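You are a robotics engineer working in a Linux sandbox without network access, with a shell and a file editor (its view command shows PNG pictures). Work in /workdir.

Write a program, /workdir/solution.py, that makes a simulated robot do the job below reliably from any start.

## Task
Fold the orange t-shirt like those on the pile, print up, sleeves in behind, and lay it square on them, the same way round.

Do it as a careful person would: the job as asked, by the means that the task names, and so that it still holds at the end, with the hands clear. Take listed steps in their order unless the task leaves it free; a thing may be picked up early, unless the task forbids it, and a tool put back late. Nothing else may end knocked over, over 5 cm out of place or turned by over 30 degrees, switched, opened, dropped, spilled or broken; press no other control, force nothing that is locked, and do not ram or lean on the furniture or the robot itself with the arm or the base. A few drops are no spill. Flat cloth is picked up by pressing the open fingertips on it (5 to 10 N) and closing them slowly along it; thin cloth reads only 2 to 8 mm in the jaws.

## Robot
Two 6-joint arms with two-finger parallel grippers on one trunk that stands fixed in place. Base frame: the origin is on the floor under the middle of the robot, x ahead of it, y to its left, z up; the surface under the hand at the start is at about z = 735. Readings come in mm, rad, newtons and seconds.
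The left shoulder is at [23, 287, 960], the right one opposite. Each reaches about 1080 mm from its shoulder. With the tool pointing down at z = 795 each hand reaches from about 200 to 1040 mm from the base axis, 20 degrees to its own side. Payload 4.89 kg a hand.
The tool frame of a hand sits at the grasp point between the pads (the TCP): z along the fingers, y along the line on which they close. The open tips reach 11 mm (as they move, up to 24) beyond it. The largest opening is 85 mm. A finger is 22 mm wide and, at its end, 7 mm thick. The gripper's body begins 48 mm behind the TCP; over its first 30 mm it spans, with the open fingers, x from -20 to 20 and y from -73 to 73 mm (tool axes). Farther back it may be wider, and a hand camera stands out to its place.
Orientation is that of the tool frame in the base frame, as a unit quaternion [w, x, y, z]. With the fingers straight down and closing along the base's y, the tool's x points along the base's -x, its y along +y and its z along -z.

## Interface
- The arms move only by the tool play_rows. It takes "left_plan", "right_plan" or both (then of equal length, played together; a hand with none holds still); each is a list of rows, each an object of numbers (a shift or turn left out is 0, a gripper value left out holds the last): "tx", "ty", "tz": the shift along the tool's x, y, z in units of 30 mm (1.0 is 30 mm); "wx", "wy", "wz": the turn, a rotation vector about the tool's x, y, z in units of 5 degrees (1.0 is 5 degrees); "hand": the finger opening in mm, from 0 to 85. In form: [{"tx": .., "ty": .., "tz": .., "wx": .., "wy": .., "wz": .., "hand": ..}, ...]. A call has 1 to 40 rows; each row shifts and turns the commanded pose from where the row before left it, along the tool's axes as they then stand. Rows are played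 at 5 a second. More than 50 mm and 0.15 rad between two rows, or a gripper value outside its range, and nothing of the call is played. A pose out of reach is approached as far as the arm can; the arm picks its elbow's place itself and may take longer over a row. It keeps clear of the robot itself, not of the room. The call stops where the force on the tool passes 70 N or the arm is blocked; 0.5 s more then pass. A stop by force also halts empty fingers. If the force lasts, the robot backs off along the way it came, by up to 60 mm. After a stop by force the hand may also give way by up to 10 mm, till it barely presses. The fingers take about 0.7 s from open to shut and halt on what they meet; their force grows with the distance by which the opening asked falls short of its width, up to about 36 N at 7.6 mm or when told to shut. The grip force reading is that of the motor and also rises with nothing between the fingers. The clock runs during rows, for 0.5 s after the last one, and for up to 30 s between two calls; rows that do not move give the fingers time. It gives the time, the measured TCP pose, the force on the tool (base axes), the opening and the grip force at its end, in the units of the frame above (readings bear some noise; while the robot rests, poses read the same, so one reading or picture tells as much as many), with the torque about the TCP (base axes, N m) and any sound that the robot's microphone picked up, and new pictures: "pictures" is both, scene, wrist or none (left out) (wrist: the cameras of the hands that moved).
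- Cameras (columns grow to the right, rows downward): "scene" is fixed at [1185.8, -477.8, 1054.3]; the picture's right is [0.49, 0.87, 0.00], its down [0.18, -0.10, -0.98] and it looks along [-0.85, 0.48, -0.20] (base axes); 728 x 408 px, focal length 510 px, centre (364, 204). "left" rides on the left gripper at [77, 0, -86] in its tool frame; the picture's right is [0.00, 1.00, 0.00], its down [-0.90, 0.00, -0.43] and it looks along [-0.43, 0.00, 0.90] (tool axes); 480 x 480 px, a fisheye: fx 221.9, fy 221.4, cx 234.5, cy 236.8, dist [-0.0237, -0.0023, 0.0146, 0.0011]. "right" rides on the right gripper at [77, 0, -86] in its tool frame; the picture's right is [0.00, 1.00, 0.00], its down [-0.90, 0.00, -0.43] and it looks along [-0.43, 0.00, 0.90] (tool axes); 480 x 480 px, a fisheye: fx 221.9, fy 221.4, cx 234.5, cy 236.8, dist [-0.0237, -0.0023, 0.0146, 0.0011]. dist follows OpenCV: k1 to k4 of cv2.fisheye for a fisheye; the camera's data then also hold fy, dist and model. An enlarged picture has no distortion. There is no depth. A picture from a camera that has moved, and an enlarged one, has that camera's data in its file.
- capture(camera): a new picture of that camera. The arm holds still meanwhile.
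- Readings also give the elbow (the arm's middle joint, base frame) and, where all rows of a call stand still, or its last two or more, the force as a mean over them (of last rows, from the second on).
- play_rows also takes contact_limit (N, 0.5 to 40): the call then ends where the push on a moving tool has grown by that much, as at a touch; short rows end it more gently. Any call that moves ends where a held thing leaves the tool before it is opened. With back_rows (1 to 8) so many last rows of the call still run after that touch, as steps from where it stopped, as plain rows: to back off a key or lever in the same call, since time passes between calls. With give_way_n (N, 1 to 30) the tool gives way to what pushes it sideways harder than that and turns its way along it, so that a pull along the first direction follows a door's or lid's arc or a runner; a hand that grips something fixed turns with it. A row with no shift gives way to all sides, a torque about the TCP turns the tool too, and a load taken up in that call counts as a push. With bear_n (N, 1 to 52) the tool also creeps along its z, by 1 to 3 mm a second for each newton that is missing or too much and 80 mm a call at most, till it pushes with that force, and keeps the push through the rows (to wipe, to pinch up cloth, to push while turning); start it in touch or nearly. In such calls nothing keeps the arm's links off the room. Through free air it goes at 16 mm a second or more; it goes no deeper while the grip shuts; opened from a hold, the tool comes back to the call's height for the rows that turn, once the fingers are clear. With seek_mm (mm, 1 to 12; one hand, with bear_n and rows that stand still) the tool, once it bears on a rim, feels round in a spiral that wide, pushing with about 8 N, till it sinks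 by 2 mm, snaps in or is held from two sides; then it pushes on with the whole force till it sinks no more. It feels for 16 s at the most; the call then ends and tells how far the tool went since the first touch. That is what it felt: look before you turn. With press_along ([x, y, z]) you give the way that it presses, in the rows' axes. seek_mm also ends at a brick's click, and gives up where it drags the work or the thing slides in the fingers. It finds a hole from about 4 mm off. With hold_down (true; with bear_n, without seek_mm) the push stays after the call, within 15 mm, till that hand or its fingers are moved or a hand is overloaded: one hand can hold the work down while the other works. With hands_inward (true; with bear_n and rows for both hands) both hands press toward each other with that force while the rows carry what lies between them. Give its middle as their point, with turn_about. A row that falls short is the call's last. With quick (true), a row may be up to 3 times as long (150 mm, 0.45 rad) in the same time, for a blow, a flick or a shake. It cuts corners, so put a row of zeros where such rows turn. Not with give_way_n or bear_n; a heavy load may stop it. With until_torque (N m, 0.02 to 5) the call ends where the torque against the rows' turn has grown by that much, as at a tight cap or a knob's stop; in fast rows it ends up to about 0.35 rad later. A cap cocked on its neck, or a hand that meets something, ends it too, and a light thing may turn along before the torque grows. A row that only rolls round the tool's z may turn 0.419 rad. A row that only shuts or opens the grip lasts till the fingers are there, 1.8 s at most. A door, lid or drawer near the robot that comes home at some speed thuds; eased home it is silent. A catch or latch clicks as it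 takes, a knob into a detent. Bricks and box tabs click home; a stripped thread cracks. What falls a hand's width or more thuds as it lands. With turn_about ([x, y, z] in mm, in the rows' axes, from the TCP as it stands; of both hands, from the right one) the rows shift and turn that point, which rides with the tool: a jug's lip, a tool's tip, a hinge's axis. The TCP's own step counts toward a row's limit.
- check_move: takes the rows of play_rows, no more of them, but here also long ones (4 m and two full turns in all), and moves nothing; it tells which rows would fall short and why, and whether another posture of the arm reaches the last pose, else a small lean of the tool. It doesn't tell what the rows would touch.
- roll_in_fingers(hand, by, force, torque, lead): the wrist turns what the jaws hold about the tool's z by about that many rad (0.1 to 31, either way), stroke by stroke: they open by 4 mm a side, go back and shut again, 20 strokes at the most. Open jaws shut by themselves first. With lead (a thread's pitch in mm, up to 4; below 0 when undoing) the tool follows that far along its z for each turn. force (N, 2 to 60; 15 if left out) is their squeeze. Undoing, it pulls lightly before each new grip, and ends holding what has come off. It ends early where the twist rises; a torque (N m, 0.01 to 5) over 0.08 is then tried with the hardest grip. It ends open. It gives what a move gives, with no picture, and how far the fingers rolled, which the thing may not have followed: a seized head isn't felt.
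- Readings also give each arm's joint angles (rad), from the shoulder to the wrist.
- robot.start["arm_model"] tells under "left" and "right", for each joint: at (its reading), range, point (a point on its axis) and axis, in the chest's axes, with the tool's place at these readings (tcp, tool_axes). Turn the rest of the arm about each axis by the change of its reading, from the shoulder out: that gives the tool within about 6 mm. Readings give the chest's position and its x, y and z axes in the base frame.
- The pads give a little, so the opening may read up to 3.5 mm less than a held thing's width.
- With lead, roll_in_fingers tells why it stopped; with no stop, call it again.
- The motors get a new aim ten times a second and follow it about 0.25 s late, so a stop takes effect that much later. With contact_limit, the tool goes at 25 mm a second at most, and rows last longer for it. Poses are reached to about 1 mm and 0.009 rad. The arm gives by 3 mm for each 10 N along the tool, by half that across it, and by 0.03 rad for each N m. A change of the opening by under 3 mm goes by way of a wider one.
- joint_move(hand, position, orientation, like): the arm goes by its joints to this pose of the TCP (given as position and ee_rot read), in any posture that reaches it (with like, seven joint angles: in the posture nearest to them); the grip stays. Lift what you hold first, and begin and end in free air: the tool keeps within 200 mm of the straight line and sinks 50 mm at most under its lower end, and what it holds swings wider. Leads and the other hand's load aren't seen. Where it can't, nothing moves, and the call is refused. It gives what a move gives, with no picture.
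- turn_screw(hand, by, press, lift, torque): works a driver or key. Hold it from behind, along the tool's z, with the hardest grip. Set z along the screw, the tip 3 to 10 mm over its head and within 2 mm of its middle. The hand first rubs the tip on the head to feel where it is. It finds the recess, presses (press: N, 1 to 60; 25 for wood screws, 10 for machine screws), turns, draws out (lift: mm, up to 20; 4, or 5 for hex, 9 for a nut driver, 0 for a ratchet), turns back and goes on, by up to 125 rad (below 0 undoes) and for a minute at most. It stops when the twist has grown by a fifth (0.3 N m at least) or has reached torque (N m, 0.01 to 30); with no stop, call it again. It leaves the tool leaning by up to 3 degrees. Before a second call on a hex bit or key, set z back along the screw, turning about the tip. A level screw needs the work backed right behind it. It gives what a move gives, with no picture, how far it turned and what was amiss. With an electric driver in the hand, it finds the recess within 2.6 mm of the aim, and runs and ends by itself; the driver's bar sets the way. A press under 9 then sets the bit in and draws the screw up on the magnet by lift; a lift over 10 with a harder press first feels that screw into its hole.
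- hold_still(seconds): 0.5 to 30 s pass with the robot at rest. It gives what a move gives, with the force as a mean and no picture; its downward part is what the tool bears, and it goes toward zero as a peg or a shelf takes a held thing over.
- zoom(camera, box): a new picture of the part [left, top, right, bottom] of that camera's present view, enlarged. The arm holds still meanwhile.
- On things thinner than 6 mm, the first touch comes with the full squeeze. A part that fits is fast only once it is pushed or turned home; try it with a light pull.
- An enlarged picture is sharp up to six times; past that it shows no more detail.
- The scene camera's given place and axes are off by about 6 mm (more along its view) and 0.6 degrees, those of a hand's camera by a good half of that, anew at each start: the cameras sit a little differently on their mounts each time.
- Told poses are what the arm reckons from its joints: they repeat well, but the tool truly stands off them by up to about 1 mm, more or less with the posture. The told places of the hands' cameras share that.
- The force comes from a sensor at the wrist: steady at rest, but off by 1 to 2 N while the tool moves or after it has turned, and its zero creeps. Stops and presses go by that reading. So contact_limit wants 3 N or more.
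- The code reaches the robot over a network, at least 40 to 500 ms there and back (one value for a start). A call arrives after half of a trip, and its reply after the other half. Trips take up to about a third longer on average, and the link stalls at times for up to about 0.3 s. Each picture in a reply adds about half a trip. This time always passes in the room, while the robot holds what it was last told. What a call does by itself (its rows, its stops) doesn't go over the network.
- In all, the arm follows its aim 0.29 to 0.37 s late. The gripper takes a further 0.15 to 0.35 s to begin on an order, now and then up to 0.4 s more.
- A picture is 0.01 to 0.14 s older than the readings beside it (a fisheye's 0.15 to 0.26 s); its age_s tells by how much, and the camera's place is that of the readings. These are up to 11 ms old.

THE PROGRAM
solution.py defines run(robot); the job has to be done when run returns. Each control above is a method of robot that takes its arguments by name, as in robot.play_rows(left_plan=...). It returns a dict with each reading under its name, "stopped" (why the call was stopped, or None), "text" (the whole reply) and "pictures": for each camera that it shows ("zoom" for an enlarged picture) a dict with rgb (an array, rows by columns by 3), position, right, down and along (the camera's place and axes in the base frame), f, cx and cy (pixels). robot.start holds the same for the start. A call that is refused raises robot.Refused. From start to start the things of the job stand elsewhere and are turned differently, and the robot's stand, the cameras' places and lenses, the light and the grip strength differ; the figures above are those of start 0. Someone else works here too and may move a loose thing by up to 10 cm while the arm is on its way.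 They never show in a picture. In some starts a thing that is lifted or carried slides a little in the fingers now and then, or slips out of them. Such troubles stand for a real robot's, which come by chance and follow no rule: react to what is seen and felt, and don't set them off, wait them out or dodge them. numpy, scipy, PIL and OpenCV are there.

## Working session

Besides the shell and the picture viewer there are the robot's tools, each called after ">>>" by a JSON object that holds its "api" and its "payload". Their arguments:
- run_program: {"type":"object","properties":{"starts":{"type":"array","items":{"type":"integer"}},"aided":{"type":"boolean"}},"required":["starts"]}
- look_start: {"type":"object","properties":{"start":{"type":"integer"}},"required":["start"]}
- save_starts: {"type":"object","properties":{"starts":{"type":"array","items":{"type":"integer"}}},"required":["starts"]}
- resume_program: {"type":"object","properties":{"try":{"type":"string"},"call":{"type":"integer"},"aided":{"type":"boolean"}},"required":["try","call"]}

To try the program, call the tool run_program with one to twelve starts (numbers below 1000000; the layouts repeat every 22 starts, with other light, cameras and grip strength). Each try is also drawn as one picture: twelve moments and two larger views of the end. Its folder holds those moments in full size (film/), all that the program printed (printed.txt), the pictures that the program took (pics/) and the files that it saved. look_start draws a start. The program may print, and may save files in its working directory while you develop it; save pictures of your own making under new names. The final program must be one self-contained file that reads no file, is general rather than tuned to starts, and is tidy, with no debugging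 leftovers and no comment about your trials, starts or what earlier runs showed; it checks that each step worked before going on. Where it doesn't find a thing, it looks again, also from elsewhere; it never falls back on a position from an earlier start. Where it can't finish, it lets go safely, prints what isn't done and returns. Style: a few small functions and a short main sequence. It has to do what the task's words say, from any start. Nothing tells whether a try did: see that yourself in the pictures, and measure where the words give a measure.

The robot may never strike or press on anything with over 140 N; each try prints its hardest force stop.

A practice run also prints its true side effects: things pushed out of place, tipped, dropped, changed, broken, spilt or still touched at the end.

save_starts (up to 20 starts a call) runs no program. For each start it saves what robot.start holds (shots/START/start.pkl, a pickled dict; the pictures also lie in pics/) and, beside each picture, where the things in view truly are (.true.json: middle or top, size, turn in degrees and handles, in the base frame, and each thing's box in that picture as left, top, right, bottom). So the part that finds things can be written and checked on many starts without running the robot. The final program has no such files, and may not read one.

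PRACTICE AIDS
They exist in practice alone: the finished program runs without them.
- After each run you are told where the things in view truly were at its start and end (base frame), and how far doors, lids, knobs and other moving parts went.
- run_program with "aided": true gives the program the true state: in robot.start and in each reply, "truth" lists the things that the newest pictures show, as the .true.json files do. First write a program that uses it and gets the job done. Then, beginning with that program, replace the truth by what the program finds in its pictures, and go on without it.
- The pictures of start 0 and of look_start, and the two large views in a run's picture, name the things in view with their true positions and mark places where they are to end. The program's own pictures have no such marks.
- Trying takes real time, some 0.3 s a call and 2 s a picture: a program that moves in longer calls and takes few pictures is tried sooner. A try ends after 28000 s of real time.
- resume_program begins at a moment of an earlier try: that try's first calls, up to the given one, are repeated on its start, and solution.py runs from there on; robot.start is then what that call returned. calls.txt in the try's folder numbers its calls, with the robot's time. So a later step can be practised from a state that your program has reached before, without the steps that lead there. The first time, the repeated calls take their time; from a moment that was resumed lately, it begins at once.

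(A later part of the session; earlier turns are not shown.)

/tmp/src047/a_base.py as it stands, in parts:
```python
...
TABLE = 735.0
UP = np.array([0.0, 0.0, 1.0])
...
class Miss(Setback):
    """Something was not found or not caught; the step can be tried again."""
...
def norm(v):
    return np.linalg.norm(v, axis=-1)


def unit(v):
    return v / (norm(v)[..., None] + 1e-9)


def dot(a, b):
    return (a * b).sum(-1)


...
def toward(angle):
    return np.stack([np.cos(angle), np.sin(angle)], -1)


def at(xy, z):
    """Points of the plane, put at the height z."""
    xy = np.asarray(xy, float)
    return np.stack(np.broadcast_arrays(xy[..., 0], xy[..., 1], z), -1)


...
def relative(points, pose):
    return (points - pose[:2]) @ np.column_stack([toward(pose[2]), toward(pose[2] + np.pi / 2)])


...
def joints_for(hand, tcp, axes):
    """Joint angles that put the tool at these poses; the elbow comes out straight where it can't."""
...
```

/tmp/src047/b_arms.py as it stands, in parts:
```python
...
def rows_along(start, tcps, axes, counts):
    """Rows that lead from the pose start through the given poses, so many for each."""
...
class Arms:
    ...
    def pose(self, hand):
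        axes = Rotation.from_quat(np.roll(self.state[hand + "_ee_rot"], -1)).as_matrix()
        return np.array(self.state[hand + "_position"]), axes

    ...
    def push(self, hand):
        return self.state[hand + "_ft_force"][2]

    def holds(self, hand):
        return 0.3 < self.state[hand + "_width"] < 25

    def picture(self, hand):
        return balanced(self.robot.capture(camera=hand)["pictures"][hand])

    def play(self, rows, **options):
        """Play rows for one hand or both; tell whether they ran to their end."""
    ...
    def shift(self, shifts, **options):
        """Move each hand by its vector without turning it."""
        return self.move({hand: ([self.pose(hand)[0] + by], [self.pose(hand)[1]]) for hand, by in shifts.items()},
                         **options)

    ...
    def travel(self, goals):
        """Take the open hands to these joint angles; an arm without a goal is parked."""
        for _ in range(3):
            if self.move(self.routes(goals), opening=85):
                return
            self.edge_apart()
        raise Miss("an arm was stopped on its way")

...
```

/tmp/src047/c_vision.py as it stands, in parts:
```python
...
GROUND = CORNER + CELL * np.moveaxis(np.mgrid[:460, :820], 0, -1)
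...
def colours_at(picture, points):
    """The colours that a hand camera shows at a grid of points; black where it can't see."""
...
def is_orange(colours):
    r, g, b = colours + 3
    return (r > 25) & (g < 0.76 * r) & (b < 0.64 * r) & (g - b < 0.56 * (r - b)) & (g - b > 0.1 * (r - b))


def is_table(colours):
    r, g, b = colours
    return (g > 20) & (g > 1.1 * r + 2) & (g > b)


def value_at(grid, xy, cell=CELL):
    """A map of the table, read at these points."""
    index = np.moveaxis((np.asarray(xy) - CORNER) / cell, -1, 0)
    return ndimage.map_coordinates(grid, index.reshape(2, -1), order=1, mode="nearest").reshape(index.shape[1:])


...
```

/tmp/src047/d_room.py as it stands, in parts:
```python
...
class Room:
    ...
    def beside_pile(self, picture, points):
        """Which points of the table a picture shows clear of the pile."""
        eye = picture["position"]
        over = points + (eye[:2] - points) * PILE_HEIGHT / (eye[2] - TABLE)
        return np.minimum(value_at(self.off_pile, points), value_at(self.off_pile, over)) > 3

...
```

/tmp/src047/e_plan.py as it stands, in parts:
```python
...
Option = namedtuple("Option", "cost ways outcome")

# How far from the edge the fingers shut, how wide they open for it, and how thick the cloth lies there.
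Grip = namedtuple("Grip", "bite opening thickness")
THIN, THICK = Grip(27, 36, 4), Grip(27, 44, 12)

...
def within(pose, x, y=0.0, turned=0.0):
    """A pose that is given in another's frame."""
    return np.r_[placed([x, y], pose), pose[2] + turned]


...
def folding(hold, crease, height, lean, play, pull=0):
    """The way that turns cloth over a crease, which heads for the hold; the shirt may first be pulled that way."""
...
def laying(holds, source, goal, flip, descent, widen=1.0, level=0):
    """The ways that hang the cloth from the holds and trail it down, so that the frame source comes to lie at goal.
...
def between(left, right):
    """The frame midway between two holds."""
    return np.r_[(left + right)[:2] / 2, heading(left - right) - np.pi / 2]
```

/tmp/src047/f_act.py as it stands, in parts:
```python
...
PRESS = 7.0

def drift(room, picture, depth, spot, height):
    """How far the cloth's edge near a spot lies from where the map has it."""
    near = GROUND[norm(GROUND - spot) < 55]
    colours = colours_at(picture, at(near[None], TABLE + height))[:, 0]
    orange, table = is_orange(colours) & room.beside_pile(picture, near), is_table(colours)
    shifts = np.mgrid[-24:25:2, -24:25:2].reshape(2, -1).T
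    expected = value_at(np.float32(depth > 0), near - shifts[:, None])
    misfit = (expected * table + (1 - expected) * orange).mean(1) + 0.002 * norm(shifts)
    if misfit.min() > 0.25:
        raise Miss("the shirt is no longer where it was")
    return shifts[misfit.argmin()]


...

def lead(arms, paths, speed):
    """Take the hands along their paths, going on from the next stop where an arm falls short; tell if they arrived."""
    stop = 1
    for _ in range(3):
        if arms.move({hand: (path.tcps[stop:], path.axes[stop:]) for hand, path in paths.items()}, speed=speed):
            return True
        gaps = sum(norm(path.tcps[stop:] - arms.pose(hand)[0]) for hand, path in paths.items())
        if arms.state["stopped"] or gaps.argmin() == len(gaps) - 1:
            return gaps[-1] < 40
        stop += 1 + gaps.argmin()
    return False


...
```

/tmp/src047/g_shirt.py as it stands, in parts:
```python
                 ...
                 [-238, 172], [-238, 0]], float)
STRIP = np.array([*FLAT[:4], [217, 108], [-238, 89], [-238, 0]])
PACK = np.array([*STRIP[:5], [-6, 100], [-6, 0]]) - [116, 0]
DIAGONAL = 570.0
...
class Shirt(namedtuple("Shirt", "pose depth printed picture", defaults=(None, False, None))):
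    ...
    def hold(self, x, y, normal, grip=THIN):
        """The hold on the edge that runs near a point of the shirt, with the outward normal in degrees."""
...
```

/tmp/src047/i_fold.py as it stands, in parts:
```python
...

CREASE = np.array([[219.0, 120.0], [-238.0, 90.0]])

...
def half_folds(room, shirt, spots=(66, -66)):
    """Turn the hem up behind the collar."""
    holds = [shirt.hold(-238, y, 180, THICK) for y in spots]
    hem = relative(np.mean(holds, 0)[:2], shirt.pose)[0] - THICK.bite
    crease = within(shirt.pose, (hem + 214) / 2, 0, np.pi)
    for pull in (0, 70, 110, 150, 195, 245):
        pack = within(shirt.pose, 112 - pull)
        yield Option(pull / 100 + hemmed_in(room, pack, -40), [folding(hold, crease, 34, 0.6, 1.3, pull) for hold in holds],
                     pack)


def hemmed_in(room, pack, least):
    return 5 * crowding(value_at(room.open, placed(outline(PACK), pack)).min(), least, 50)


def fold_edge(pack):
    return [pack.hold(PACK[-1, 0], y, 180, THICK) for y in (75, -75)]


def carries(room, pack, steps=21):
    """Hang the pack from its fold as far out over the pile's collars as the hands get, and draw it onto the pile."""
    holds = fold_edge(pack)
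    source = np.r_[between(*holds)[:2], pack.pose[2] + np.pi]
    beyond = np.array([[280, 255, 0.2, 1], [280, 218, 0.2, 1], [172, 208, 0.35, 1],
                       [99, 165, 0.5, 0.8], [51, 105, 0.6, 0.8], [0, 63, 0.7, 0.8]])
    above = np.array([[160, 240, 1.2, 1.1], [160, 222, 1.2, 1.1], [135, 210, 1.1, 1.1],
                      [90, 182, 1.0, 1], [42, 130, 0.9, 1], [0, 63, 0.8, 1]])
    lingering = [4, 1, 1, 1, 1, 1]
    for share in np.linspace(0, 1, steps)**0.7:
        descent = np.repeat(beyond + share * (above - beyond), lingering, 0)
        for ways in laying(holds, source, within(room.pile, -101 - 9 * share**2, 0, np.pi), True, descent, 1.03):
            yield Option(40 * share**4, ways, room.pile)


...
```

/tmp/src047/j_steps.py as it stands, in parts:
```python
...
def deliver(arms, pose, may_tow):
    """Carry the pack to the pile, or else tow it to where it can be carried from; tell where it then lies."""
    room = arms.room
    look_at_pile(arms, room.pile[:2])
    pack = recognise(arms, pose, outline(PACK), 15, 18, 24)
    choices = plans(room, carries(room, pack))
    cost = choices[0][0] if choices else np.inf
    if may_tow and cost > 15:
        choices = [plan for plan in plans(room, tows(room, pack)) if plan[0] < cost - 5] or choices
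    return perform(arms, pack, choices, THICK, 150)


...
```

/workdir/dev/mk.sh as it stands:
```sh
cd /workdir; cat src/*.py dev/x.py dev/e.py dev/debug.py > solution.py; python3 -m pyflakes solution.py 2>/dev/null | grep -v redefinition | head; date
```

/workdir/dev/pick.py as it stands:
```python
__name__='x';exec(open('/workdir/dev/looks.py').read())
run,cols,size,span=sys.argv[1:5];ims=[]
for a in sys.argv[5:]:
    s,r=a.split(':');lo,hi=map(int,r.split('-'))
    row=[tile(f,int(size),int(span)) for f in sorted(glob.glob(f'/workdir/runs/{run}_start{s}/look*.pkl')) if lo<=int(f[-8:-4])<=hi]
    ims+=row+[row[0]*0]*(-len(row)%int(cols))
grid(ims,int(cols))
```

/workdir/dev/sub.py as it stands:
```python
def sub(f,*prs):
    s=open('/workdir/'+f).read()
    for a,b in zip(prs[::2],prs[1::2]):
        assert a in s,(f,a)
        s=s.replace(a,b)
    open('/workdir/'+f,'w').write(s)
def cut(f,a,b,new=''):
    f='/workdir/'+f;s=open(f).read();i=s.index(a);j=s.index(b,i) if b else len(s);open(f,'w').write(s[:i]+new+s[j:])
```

```bash
cd /workdir; python3 - <<'E'
import sys;sys.path.insert(0,'dev')
from sub import *
sub('src/e_plan.py','''# How far from the edge the fingers shut, how wide they open for it, and how thick the cloth lies there.
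Grip = namedtuple("Grip", "bite opening thickness")
THIN, THICK = Grip(27, 36, 4), Grip(27, 44, 12)''','''# How far from the edge the fingers shut, how wide they open for it, how thick the cloth lies there,
# and what the jaws read at the least if they have all its layers.
Grip = namedtuple("Grip", "bite opening thickness reading")
THIN, THICK, THICKEST = Grip(27, 36, 4, 0.3), Grip(27, 44, 12, 2.5), Grip(28, 50, 12, 3.6)''')
sub('src/g_shirt.py','[217, 108], [-238, 89]','[219, 102], [-238, 89]','[-6, 100], [-6, 0]]) - [116, 0]','[0, 96], [0, 0]]) - [119, 0]')
sub('src/i_fold.py','[219.0, 120.0]','[219.0, 114.0]','(hem + 214)','(hem + 228)',
'''        pack = within(shirt.pose, 112 - pull)
        yield Option(pull / 100 + hemmed_in(room, pack, -40), [folding(hold, crease, 34, 0.6, 1.3, pull) for hold in holds],
                     pack)
''','''        ways = [folding(hold, crease, 34, 0.6, 1.3, pull) for hold in holds]
        pack = within(shirt.pose, 116 - pull)
        yield Option(pull / 100 + hemmed_in(room, pack, -40), ways, pack)
''',
'''    return [pack.hold(PACK[-1, 0], y, 180, THICK) for y in (75, -75)]
''','''    """Holds on the fold that are equally far from the collar, so that the pack hangs straight from them."""
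    holds = np.array([pack.hold(PACK[-1, 0], y, 180, THICKEST) for y in (75, -75)])
    return [within(pack.pose, relative(holds[:, :2], pack.pose)[:, 0].mean(), y, np.pi) for y in (75, -75)]
''',
'''    source = np.r_[between(*holds)[:2], pack.pose[2] + np.pi]
''','',
'laying(holds, source, within(room.pile, -101 - 9 * share**2, 0, np.pi), True','laying(holds, between(*holds[::-1]), within(room.pile, -98, 0, np.pi), True')
sub('src/j_steps.py','15, 18, 24)','15, 18, 30)','choices, THICK, 150','choices, THICKEST, 150')
cut('src/f_act.py','def drift(','def lead(','''def drift(room, picture, depth, stop, grip):
    """How far the cloth's edge at a way's first stop lies from where the map has it."""
    near = GROUND[norm(GROUND - stop[:2] - grip.bite * toward(stop[3])) < 55]
    colours = colours_at(picture, at(near[None], TABLE + grip.thickness))[:, 0]
    orange, table = is_orange(colours) & room.beside_pile(picture, near), is_table(colours)
    shifts = np.mgrid[-24:25:2, -24:25:2].reshape(2, -1).T
    expected = value_at(np.float32(depth > 0), near - shifts[:, None])
    misfit = (expected * table + (1 - expected) * orange).mean(1) + 0.002 * norm(shifts)
    if misfit.min() > 0.25:
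        raise Miss("the shirt is no longer where it was")
    return shifts[misfit.argmin()]


def touch_down(arms, landing, grip):
    """Lower the open hands onto the cloth at these places till they press on it lightly."""
    rest = {hand: arms.push(hand) for hand in landing}
    arms.shift({hand: spot + 22 * UP - arms.pose(hand)[0] for hand, spot in landing.items()},
               speed=60, opening=grip.opening)
    arms.shift(dict.fromkeys(landing, (0.75 * grip.thickness - 25) * UP), contact_limit=12)
    for _ in range(12):
        pushes = {hand: arms.push(hand) - rest[hand] for hand in landing}
        if all(abs(push - PRESS) < 3 for push in pushes.values()):
            break
        arms.shift({hand: 0.4 * (push - PRESS) * UP for hand, push in pushes.items()})


def pinch(arms, paths, shirt, grip):
    """Press the open fingertips down astride the edge and close them; the inner one keeps its place on the cloth."""
    arms.travel({hand: joints_for(hand, path.tcps[0] + 55 * UP, path.axes[0]) for hand, path in paths.items()})
    landing, outward, off, rows = {}, {}, {}, {}
    for hand, path in paths.items():
        stop, axes = path.way[0], path.axes[0]
        outward[hand] = (grip.opening / 2 - 4) * at(unit(axes[:2, 1] * dot(axes[:2, 1], toward(stop[3]))), 0)
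        landing[hand] = path.tcps[0] + 11 * abs(axes[2, 0]) * UP + outward[hand]
        off[hand] = drift(arms.room, arms.picture(hand), shirt.depth, stop, grip) if stop[2] == 0 else (0, 0)
    if grip is not THIN:
        off = dict.fromkeys(paths, np.mean(list(off.values()), 0))
    touch_down(arms, {hand: landing[hand] + at(off[hand], 0) for hand in paths}, grip)
    for hand in paths:
        here, axes = arms.pose(hand)
        shut = here - outward[hand]
        rows[hand] = rows_along((here, axes), [shut, shut, shut + 10 * UP], [axes] * 3, [5, 3, 1])
        for row, width in zip(rows[hand], np.linspace(0.8 * grip.opening, 0, 5)):
            row["hand"] = float(width)
    arms.play(rows)
    if not all(arms.holds(hand, grip.reading * 0.85**arms.misses) for hand in paths):
        raise Miss("the fingers did not catch the cloth")


''')
sub('src/b_arms.py','''    def holds(self, hand):
        return 0.3 <''','''    def holds(self, hand, least=0):
        return max(least, 0.3) <''')
E
cat /tmp/t13.py; cat /tmp/f5.py; cat dev/replan.py; grep -h -B3 "pinched" runs/04[67]*/log.txt | grep -v drift | grep -A1 "unfold t\|fold_side t" | grep pinched | tr -d '[],' | awk '{for(i=2;i<=NF;i++)c[int($i*2)/2]++}END{for(k in c)print k,c[k]}' | sort -n | tr '\n' ';'
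```

```text
exec(open('/workdir/dev/replan.py').read())
class Ar: misses=0
def perform(arms,shirt,choices,*a): print('   ',len(choices),round(choices[0][0]),f3(choices[0][2]));return choices[0][2]
look_at_pile=lambda *a:0
for st,n,fn,args in ((200,167,unfold,[['stretch','shoulders']]),(200,253,unfold,[['shoulders','hem']]),(200,401,unfold,[['trail','stretch']]),(208,255,unfold,[['trail','stretch']]),(201,22,unfold,[[]]),(201,304,fold_in_half,[]),(201,340,deliver,[True]),(201,248,unfold,[['hem']])):
    D=f'/workdir/runs/046_start{st}';a=Ar();a.room=room_of(D);s=shirt_of(f'{D}/look{n:04d}.pkl');look_at_shirt=lambda *k:s;t=time.time()
    r=fn(a,s.pose,*args);print(st,n,r[1] if fn is unfold else '',round(time.time()-t))
for f in sorted(glob.glob('/workdir/runs/046*/final*.pkl')):
    d=pickle.load(open(f,'rb'));a.room.pile=d['pile'];view=lambda *k:balanced(d['pic'])
    try: check_stack(a);print(f[23:26],'ok',end='; ')
    except Setback as e: print(f[23:26],e,end='; ')
exec(open('/workdir/dev/load.py').read());R=rooms()
for s in map(int,sys.argv[1:]):
    r=R[s];t=time.time();P=r.places=folding_places(r);pickle.dump(P,open(f'/tmp/P{s}.pkl','wb'))
    best={};t1=time.time()-t
    for c,p in P: best.setdefault(int(round(wrap(p[2])/DEG/45))*45,[]).append(c)
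    sh=Shirt(P[0][1]);o=[]
    for e in (SHOULDERS,HEM):
        for flip in (False,True):
            c=plans(r,spreads(r,sh,e,P,flip));o.append(f'{c[0][0]:.0f}>{f3(c[0][2])[2]}'+(f'd{span(c[0][1]["left"].way[[-4,-1]])-455:.0f}' if e is HEM else '') if c else '-')
    c=None
    print(s,len(P),'h',handedness(r),'open',round(value_at(r.open,placed(BODY,P[0][1])).min()),'c',round(P[0][0]),f3(P[0][1]),{k:(round(v[0]),len(v)) for k,v in sorted(best.items())},o,round(t1),f'{time.time()-t:.0f}s',flush=True)
# replan.py RUNDIR LOOK DONE : what would unfold do on a saved look
__name__='x';exec(open('/workdir/dev/looks.py').read())
def room_of(D):
    d=pickle.load(open(D+'/room.pkl','rb'));r=Room.__new__(Room)
    r.table,r.free=(depth_in(np.unpackbits(d[k])[:GROUND[...,0].size].reshape(GROUND.shape[:2])>0) for k in('table','free'))
    r.off_things=np.where(r.table>r.free+3,r.free,99);r.heights=d['heights'];r.pile=None;r.set_pile(d['pile']);r.places=d['places'];r.handed=d.get('handed') or handedness(r);return r
def shirt_of(f): d=load(f);return Shirt(d['pose'],depth_in(d['cloth']),d['ink'].sum()*CELL**2>400,d['pic'])
class A: misses=0
1 2;1.5 22;2 116;2.5 215;3 186;3.5 113;4 70;4.5 22;5 5;5.5 4;6 5;7 1;8 2;
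```

```bash
cd /workdir; (python3 /tmp/t13.py > /tmp/o13 2>&1 &) ; python3 dev/pick.py 047 8 235 760 228:110-310 234:120-300 226:140-410 224:140-500 239:410-820; sleep 45; cat /tmp/o13
```

```text
    4 49 [890, 10, -6]
200 167 hem 2
    4 39 [890, 10, -6]
200 253 shoulders 1
    4 2 [900, -95, -78]
200 401 trail 4
    4 1 [810, 290, 90]
208 255 trail 5
    4 1 [872, -71, -66]
201 22 trail 4
    5 3 [888, 9, -19]
201 304  4
    4 6 [648, -224, -48]
201 340  5
201 248 None 2
198 ok; 201 ok; 203 ok; 205 ok; 208 ok; 209 the shirt sticks out over the pile; 209 the shirt sticks out over the pile; 210 the shirt sticks out over the pile; 213 ok; 217 the print is not in the middle; 219 ok; 
```

View /workdir/v/a.png

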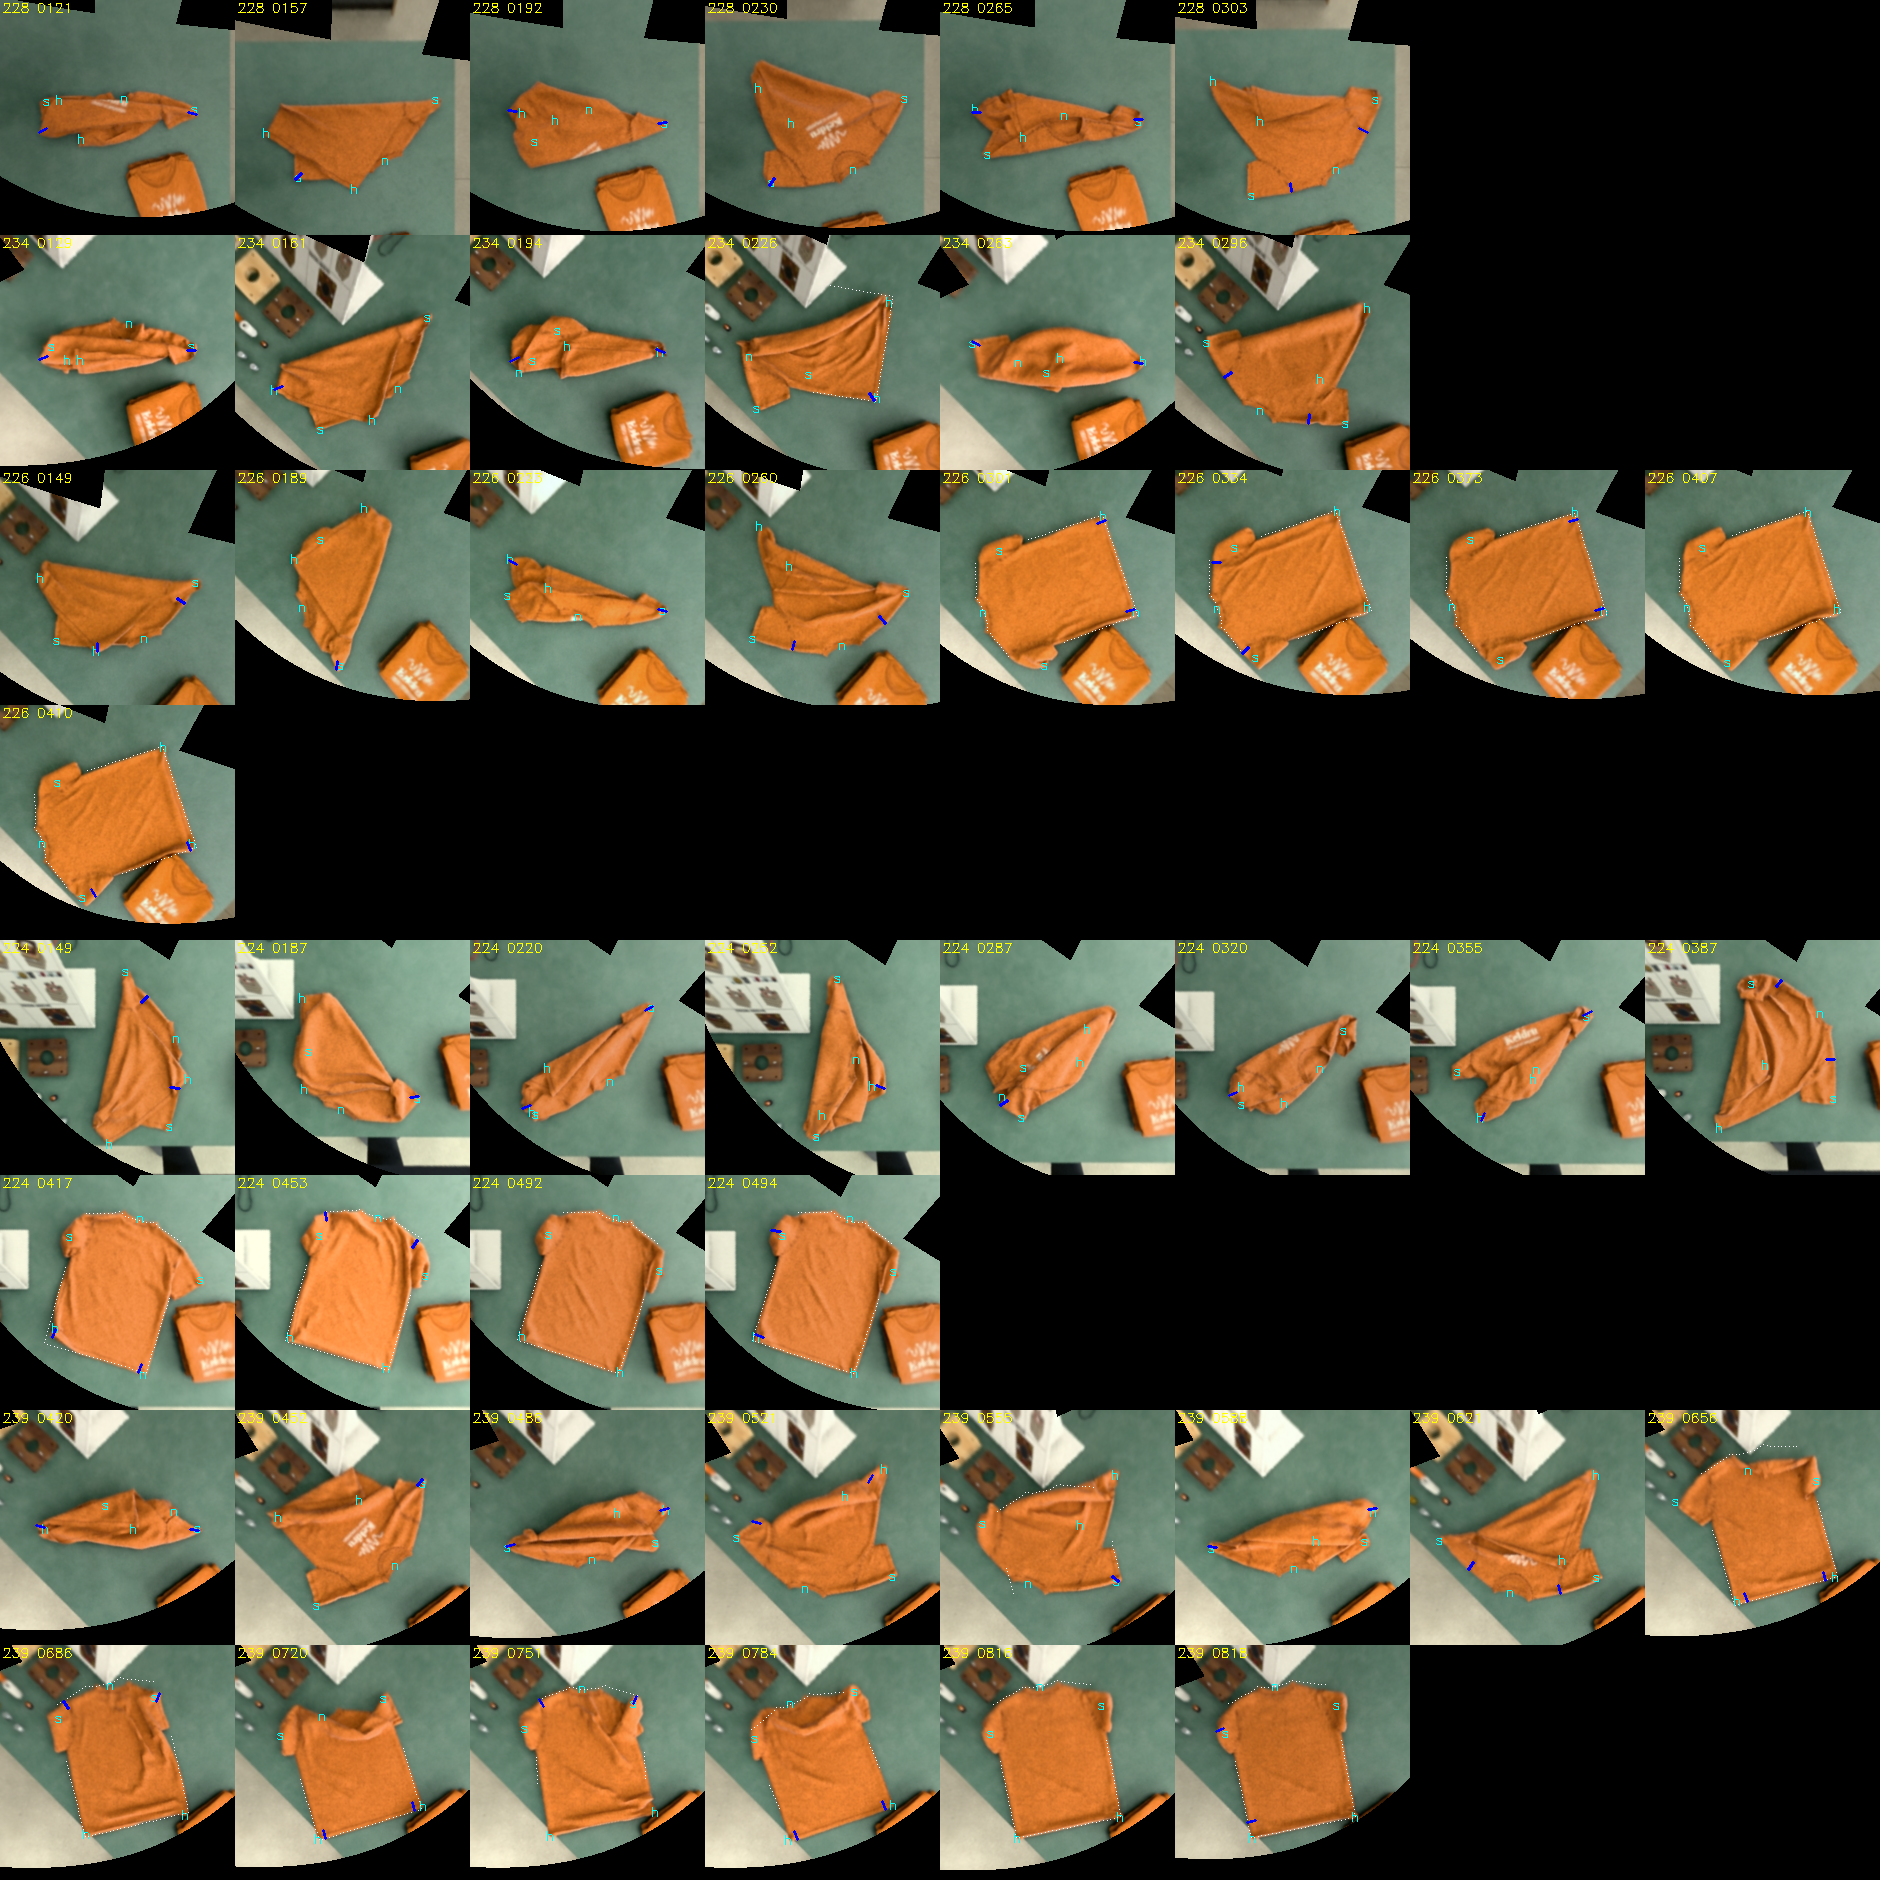

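```bash
cd /workdir; export OMP_NUM_THREADS=1; (python3 /tmp/f5.py 1 9 16 17 12 > /tmp/o1 2>&1 &) ; python3 /tmp/f5.py 20 2 19 3 14; sleep 10; cat /tmp/o1; sh dev/mk.sh; rm -rf /tmp/src048; cp -r src /tmp/src048
```

```text
20 70 h -1 open 31 c 2 [530, 50, 168] {-180: (3, 16), -90: (8, 1), 0: (3, 15), 90: (8, 1), 135: (2, 3), 180: (2, 34)} ['3>168', '9>156', '3>168d45', '4>-6d45'] 152 188s
2 11 h 1 open -15 c 34 [890, 10, -6] {-45: (48, 1), 0: (34, 10)} ['38>-6', '-', '45>-6d-90', '-'] 39 42s
19 21 h 1 open -12 c 34 [890, -50, 12] {0: (34, 19), 45: (41, 2)} ['-', '-', '46>12d-50', '-'] 53 57s
3 16 h 1 open -26 c 29 [830, 10, -24] {-45: (29, 5), 0: (30, 11)} ['32>-24', '-', '38>-24d-50', '-'] 28 37s
14 41 h 1 open -19 c 21 [810, 50, -24] {-45: (21, 22), 0: (25, 16), 90: (34, 3)} ['27>-24', '-', '31>-24d-15', '-'] 98 125s
1 70 h -1 open 4 c 11 [710, 90, 72] {-90: (16, 7), 0: (12, 36), 90: (11, 27)} ['13>78', '15>72', '14>78d45', '14>78d45'] 139 146s
9 70 h -1 open 5 c 16 [710, -10, -66] {-180: (19, 4), -90: (16, 15), -45: (16, 5), 0: (16, 26), 45: (20, 3), 90: (17, 12), 180: (19, 5)} ['19>-66', '20>0', '20>0d45', '22>0d45'] 215 221s
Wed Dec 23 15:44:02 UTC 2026
```

>>> {"api": "run_program", "payload": {"starts": [243,244,249,251,253,254,255,256,258,259,261,262], "aided": true}}

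```text
start 243: the program ran to its end; ended at 574 s after 182 calls; force stops 0; side effects: none; picture: runs/048_start243/film.png
truly, at the start (base frame, mm): orange t-shirt middle [661.0, -32.0, 765.0], its own corners (two of the hem, then the upper outer ends) [[583.0, -13.0, 737.0], [651.0, -61.0, 740.0], [652.0, -117.0, 736.0], [603.0, 56.0, 736.0]], the middle of its top edge [761.0, -53.0, 744.0], 18% lying open; folded orange t-shirt middle [654.0, -336.0, 766.0], turned -76.0 degrees; folded orange t-shirt middle [664.0, -323.0, 745.0], turned -79.0 degrees; aluminium knob middle [540.0, 420.0, 743.0], turned -90.0 degrees; copper dome tweeter middle [615.0, 450.0, 744.0], turned -90.0 degrees
truly, at the end (base frame, mm): orange t-shirt middle [734.0, 169.0, 749.0], its own corners (two of the hem, then the upper outer ends) [[767.0, 290.0, 740.0], [729.0, 282.0, 739.0], [670.0, 188.0, 744.0], [750.0, 188.0, 754.0]], the middle of its top edge [740.0, 286.0, 737.0], 26% lying open

start 244: the program ran to its end; ended at 618 s after 245 calls; force stops 0; side effects: none; picture: runs/048_start244/film.png
truly, at the start (base frame, mm): orange t-shirt middle [781.0, 8.0, 765.0], its own corners (two of the hem, then the upper outer ends) [[740.0, 77.0, 737.0], [752.0, -5.0, 740.0], [712.0, -45.0, 736.0], [804.0, 110.0, 736.0]], the middle of its top edge [834.0, -79.0, 744.0], 18% lying open; folded orange t-shirt middle [593.0, -234.0, 766.0], turned -120.0 degrees; folded orange t-shirt middle [609.0, -232.0, 745.0], turned -122.0 degrees
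truly, at the end (base frame, mm): orange t-shirt middle [615.0, -241.0, 789.0], its own corners (two of the hem, then the upper outer ends) [[781.0, -249.0, 759.0], [631.0, -368.0, 785.0], [577.0, -307.0, 786.0], [746.0, -200.0, 793.0]], the middle of its top edge [660.0, -355.0, 779.0], 30% lying open; folded orange t-shirt middle [614.0, -235.0, 766.0], turned -140.0 degrees; folded orange t-shirt middle [620.0, -244.0, 745.0], turned -143.0 degrees
Looking again: the fingers did not catch the cloth
Starting over: the shirt sticks out over the pile
Looking again: the pile is not to be made out
Looking again: the pile is not to be made out
Looking again: the pile is not to be made out
Looking again: the pile is not to be made out
Not done: the shirt is not folded neatly on the pile; the pile is not to be made out

start 249: the program ran to its end; ended at 528 s after 148 calls; force stops 0; side effects: none; picture: runs/048_start249/film.png
truly, at the start (base frame, mm): orange t-shirt middle [770.0, 67.0, 765.0], its own corners (two of the hem, then the upper outer ends) [[690.0, 76.0, 737.0], [762.0, 37.0, 740.0], [770.0, -20.0, 736.0], [702.0, 147.0, 736.0]], the middle of its top edge [871.0, 56.0, 744.0], 18% lying open; aluminium knob middle [640.0, 520.0, 743.0], turned -90.0 degrees; copper dome tweeter middle [715.0, 550.0, 744.0], turned -90.0 degrees; folded orange t-shirt middle [721.0, -161.0, 766.0], turned -90.0 degrees; felt damper middle [715.0, 610.0, 755.0], turned -90.0 degrees; folded orange t-shirt middle [730.0, -158.0, 745.0], turned -93.0 degrees; walnut front plate middle [845.0, 570.0, 745.0], turned -88.0 degrees
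truly, at the end (base frame, mm): orange t-shirt middle [719.0, -171.0, 790.0], its own corners (two of the hem, then the upper outer ends) [[814.0, -95.0, 791.0], [816.0, -275.0, 766.0], [768.0, -161.0, 804.0], [741.0, -113.0, 795.0]], the middle of its top edge [830.0, -159.0, 778.0], 27% lying open; folded orange t-shirt middle [721.0, -161.0, 766.0], turned -90.0 degrees; folded orange t-shirt middle [730.0, -158.0, 745.0], turned -93.0 degrees
The shirt lies folded on the pile.

start 251: the program ran to its end; ended at 534 s after 187 calls; force stops 0; side effects: none; picture: runs/048_start251/film.png
truly, at the start (base frame, mm): orange t-shirt middle [696.0, -87.0, 765.0], its own corners (two of the hem, then the upper outer ends) [[616.0, -96.0, 737.0], [696.0, -117.0, 740.0], [716.0, -171.0, 736.0], [612.0, -24.0, 736.0]], the middle of its top edge [797.0, -73.0, 744.0], 18% lying open; folded orange t-shirt middle [664.0, -391.0, 766.0], turned -80.0 degrees; folded orange t-shirt middle [675.0, -379.0, 745.0], turned -83.0 degrees; aluminium knob middle [540.0, 320.0, 743.0], turned -90.0 degrees; copper dome tweeter middle [615.0, 350.0, 744.0], turned -90.0 degrees; felt damper middle [615.0, 410.0, 755.0], turned -90.0 degrees; walnut front plate middle [745.0, 370.0, 745.0], turned -88.0 degrees
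truly, at the end (base frame, mm): orange t-shirt middle [716.0, -18.0, 740.0], its own corners (two of the hem, then the upper outer ends) [[484.0, 173.0, 740.0], [799.0, 271.0, 748.0], [970.0, -39.0, 737.0], [566.0, -160.0, 741.0]], the middle of its top edge [774.0, -232.0, 737.0], 92% lying open
Looking again: the fingers did not catch the cloth
Starting over: the print is not in the middle

start 253: the program ran to its end; ended at 556 s after 198 calls; force stops 0; side effects: none; picture: runs/048_start253/film.png
truly, at the start (base frame, mm): orange t-shirt middle [746.0, -104.0, 765.0], its own corners (two of the hem, then the upper outer ends) [[683.0, -54.0, 737.0], [724.0, -126.0, 740.0], [700.0, -177.0, 736.0], [731.0, 0.0, 736.0]], the middle of its top edge [827.0, -166.0, 744.0], 18% lying open; folded orange t-shirt middle [542.0, -403.0, 766.0], turned -125.0 degrees; folded orange t-shirt middle [559.0, -402.0, 745.0], turned -128.0 degrees
truly, at the end (base frame, mm): orange t-shirt middle [837.0, -126.0, 740.0], its own corners (two of the hem, then the upper outer ends) [[605.0, -306.0, 738.0], [570.0, 14.0, 740.0], [906.0, 95.0, 736.0], [969.0, -301.0, 736.0]], the middle of its top edge [1053.0, -109.0, 737.0], 92% lying open
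Starting over: the shirt sticks out over the pile

start 254: the program ran to its end; ended at 574 s after 195 calls; force stops 0; side effects: none; picture: runs/048_start254/film.png
truly, at the start (base frame, mm): orange t-shirt middle [795.0, -36.0, 765.0], its own corners (two of the hem, then the upper outer ends) [[716.0, -23.0, 737.0], [787.0, -66.0, 740.0], [792.0, -122.0, 736.0], [732.0, 47.0, 736.0]], the middle of its top edge [896.0, -51.0, 744.0], 18% lying open; aluminium knob middle [640.0, 420.0, 743.0], turned -90.0 degrees; folded orange t-shirt middle [831.0, -369.0, 766.0], turned -83.0 degrees
truly, at the end (base frame, mm): orange t-shirt middle [772.0, 24.0, 740.0], its own corners (two of the hem, then the upper outer ends) [[1019.0, 194.0, 741.0], [1015.0, -134.0, 747.0], [679.0, -220.0, 738.0], [679.0, 253.0, 736.0]], the middle of its top edge [556.0, 22.0, 737.0], 94% lying open
Starting over: the shirt doesn't lie as it should

start 255: the program ran to its end; ended at 388 s after 144 calls; force stops 0; side effects: none; picture: runs/048_start255/film.png
truly, at the start (base frame, mm): orange t-shirt middle [697.0, 71.0, 765.0], its own corners (two of the hem, then the upper outer ends) [[677.0, 149.0, 737.0], [667.0, 67.0, 740.0], [616.0, 40.0, 736.0], [748.0, 163.0, 736.0]], the middle of its top edge [724.0, -27.0, 744.0], 17% lying open; folded orange t-shirt middle [468.0, -142.0, 766.0], turned -147.0 degrees; folded orange t-shirt middle [472.0, -152.0, 745.0], turned -149.0 degrees; aluminium knob middle [926.0, 445.0, 743.0], turned -135.0 degrees
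truly, at the end (base frame, mm): orange t-shirt middle [461.0, -130.0, 789.0], its own corners (two of the hem, then the upper outer ends) [[570.0, -192.0, 784.0], [455.0, -274.0, 786.0], [454.0, -210.0, 794.0], [486.0, -128.0, 794.0]], the middle of its top edge [529.0, -228.0, 778.0], 28% lying open; folded orange t-shirt middle [468.0, -142.0, 766.0], turned -147.0 degrees; folded orange t-shirt middle [472.0, -152.0, 745.0], turned -149.0 degrees
The shirt lies folded on the pile.

start 256: the program ran to its end; ended at 444 s after 157 calls; force stops 0; side effects: none; picture: runs/048_start256/film.png
truly, at the start (base frame, mm): orange t-shirt middle [762.0, 34.0, 765.0], its own corners (two of the hem, then the upper outer ends) [[697.0, 81.0, 737.0], [741.0, 11.0, 740.0], [720.0, -42.0, 736.0], [743.0, 137.0, 736.0]], the middle of its top edge [845.0, -25.0, 744.0], 18% lying open; folded orange t-shirt middle [569.0, -185.0, 766.0], turned -162.0 degrees; folded orange t-shirt middle [579.0, -189.0, 745.0], turned -165.0 degrees; aluminium knob middle [926.0, 445.0, 743.0], turned -135.0 degrees
truly, at the end (base frame, mm): orange t-shirt middle [564.0, -194.0, 792.0], its own corners (two of the hem, then the upper outer ends) [[674.0, -273.0, 787.0], [514.0, -312.0, 782.0], [526.0, -287.0, 796.0], [619.0, -190.0, 797.0]], the middle of its top edge [596.0, -308.0, 772.0], 27% lying open; folded orange t-shirt middle [569.0, -185.0, 766.0], turned -162.0 degrees; folded orange t-shirt middle [579.0, -189.0, 745.0], turned -165.0 degrees
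Looking again: the fingers did not catch the cloth
Looking again: the fingers did not catch the cloth
The shirt lies folded on the pile.

start 258: the program ran to its end; ended at 319 s after 120 calls; force stops 0; side effects: none; picture: runs/048_start258/film.png
truly, at the start (base frame, mm): orange t-shirt middle [719.0, 51.0, 765.0], its own corners (two of the hem, then the upper outer ends) [[671.0, 116.0, 737.0], [693.0, 36.0, 740.0], [657.0, -8.0, 736.0], [732.0, 155.0, 736.0]], the middle of its top edge [781.0, -30.0, 744.0], 18% lying open; folded orange t-shirt middle [601.0, -192.0, 766.0], turned -125.0 degrees; folded orange t-shirt middle [618.0, -192.0, 745.0], turned -128.0 degrees
truly, at the end (base frame, mm): orange t-shirt middle [598.0, -191.0, 790.0], its own corners (two of the hem, then the upper outer ends) [[732.0, -179.0, 783.0], [646.0, -311.0, 784.0], [631.0, -233.0, 781.0], [645.0, -140.0, 788.0]], the middle of its top edge [684.0, -275.0, 779.0], 29% lying open; folded orange t-shirt middle [601.0, -192.0, 766.0], turned -125.0 degrees; folded orange t-shirt middle [618.0, -192.0, 745.0], turned -128.0 degrees
The shirt lies folded on the pile.

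start 259: the program ran to its end; ended at 365 s after 133 calls; force stops 0; side effects: none; picture: runs/048_start259/film.png
truly, at the start (base frame, mm): orange t-shirt middle [767.0, -55.0, 765.0], its own corners (two of the hem, then the upper outer ends) [[721.0, 10.0, 737.0], [740.0, -70.0, 740.0], [704.0, -113.0, 736.0], [782.0, 49.0, 736.0]], the middle of its top edge [828.0, -137.0, 744.0], 18% lying open; folded orange t-shirt middle [526.0, -249.0, 766.0], turned -137.0 degrees; folded orange t-shirt middle [533.0, -254.0, 745.0], turned -140.0 degrees
truly, at the end (base frame, mm): orange t-shirt middle [512.0, -244.0, 790.0], its own corners (two of the hem, then the upper outer ends) [[619.0, -307.0, 781.0], [545.0, -345.0, 791.0], [547.0, -307.0, 790.0], [496.0, -302.0, 792.0]], the middle of its top edge [594.0, -331.0, 779.0], 26% lying open; folded orange t-shirt middle [526.0, -249.0, 766.0], turned -137.0 degrees; folded orange t-shirt middle [533.0, -254.0, 745.0], turned -140.0 degrees
The shirt lies folded on the pile.

start 261: the program ran to its end; ended at 2714 s after 1543 calls; force stops 0; side effects: shop tee on the floor; picture: runs/048_start261/film.png
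truly, at the start (base frame, mm): orange t-shirt middle [800.0, -128.0, 765.0], its own corners (two of the hem, then the upper outer ends) [[747.0, -68.0, 737.0], [775.0, -146.0, 740.0], [743.0, -193.0, 736.0], [803.0, -23.0, 736.0]], the middle of its top edge [869.0, -204.0, 744.0], 18% lying open; folded orange t-shirt middle [617.0, -381.0, 766.0], turned -145.0 degrees; folded orange t-shirt middle [621.0, -390.0, 745.0], turned -148.0 degrees
truly, at the end (base frame, mm): orange t-shirt middle [846.0, 336.0, 31.0], its own corners (two of the hem, then the upper outer ends) [[836.0, 233.0, 2.0], [838.0, 337.0, 4.0], [791.0, 490.0, 1.0], [890.0, 257.0, 1.0]], the middle of its top edge [781.0, 292.0, 44.0], 19% lying open; folded orange t-shirt middle [590.0, -370.0, 766.0], turned -152.0 degrees; folded orange t-shirt middle [609.0, -387.0, 745.0], turned -152.0 degrees
id not catch the cloth
Looking again: the fingers did not catch the cloth
Starting over: the fingers did not catch the cloth
Looking again: the fingers did not catch the cloth
Looking again: the fingers did not catch the cloth
Looking again: the fingers did not catch the cloth
Looking again: the fingers did not catch the cloth
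Starting over: the fingers did not catch the cloth
Looking again: the fingers did not catch the cloth
Looking again: the fingers did not catch the cloth
Looking again: the fingers did not catch the cloth
Looking again: the fingers did not catch the cloth
Starting over: the fingers did not catch the cloth
Looking again: the fingers did not catch the cloth
Looking again: the fingers did not catch the cloth
Looking again: the fingers did not catch the cloth
Looking again: the fingers did not catch the cloth
Starting over: the fingers did not catch the cloth
Looking again: the fingers did not catch the cloth
Looking again: the fingers did not catch the cloth
Looking again: the fingers did not catch the cloth
Looking again: the fingers did not catch the cloth
Starting over: the fingers did not catch the cloth
Looking again: the fingers did not catch the cloth
Looking again: the fingers did not catch the cloth
Looking again: the fingers did not catch the cloth
Looking again: the fingers did not catch the cloth
Starting over: the fingers did not catch the cloth
Looking again: the fingers did not catch the cloth
Looking again: the fingers did not catch the cloth
Looking again: the fingers did not catch the cloth
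Looking again: the fingers did not catch the cloth
Starting over: the fingers did not catch the cloth
Looking again: the fingers did not catch the cloth
Looking again: the fingers did not catch the cloth
Looking again: the fingers did not catch the cloth
Looking again: the fingers did not catch the cloth
Starting over: the fingers did not catch the cloth
Looking again: the fingers did not catch the cloth
Looking again: the fingers did not catch the cloth
Looking again: the fingers did not catch the cloth
Looking again: the fingers did not catch the cloth
Starting over: the fingers did not catch the cloth
Looking again: the fingers did not catch the cloth
Looking again: the fingers did not catch the cloth
Looking again: the fingers did not catch the cloth
Looking again: the fingers did not catch the cloth
Starting over: the fingers did not catch the cloth
Not done: the shirt is not folded neatly on the pile; too many tries went wrong

start 262: the program ran to its end; ended at 574 s after 182 calls; force stops 0; side effects: none; picture: runs/048_start262/film.png
truly, at the start (base frame, mm): orange t-shirt middle [478.0, 19.0, 765.0], its own corners (two of the hem, then the upper outer ends) [[409.0, 61.0, 737.0], [458.0, -6.0, 740.0], [441.0, -60.0, 736.0], [450.0, 120.0, 736.0]], the middle of its top edge [565.0, -34.0, 744.0], 18% lying open; folded orange t-shirt middle [504.0, -329.0, 766.0], turned -63.0 degrees; folded orange t-shirt middle [510.0, -320.0, 745.0], turned -65.0 degrees; walnut front plate middle [545.0, 470.0, 745.0], turned -88.0 degrees; copper dome tweeter middle [415.0, 450.0, 744.0], turned -90.0 degrees; aluminium knob middle [340.0, 420.0, 743.0], turned -90.0 degrees
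truly, at the end (base frame, mm): orange t-shirt middle [517.0, 31.0, 741.0], its own corners (two of the hem, then the upper outer ends) [[792.0, 144.0, 737.0], [695.0, -155.0, 736.0], [385.0, -106.0, 741.0], [446.0, 211.0, 736.0]], the middle of its top edge [317.0, 77.0, 737.0], 89% lying open
Starting over: the print is not in the middle
```

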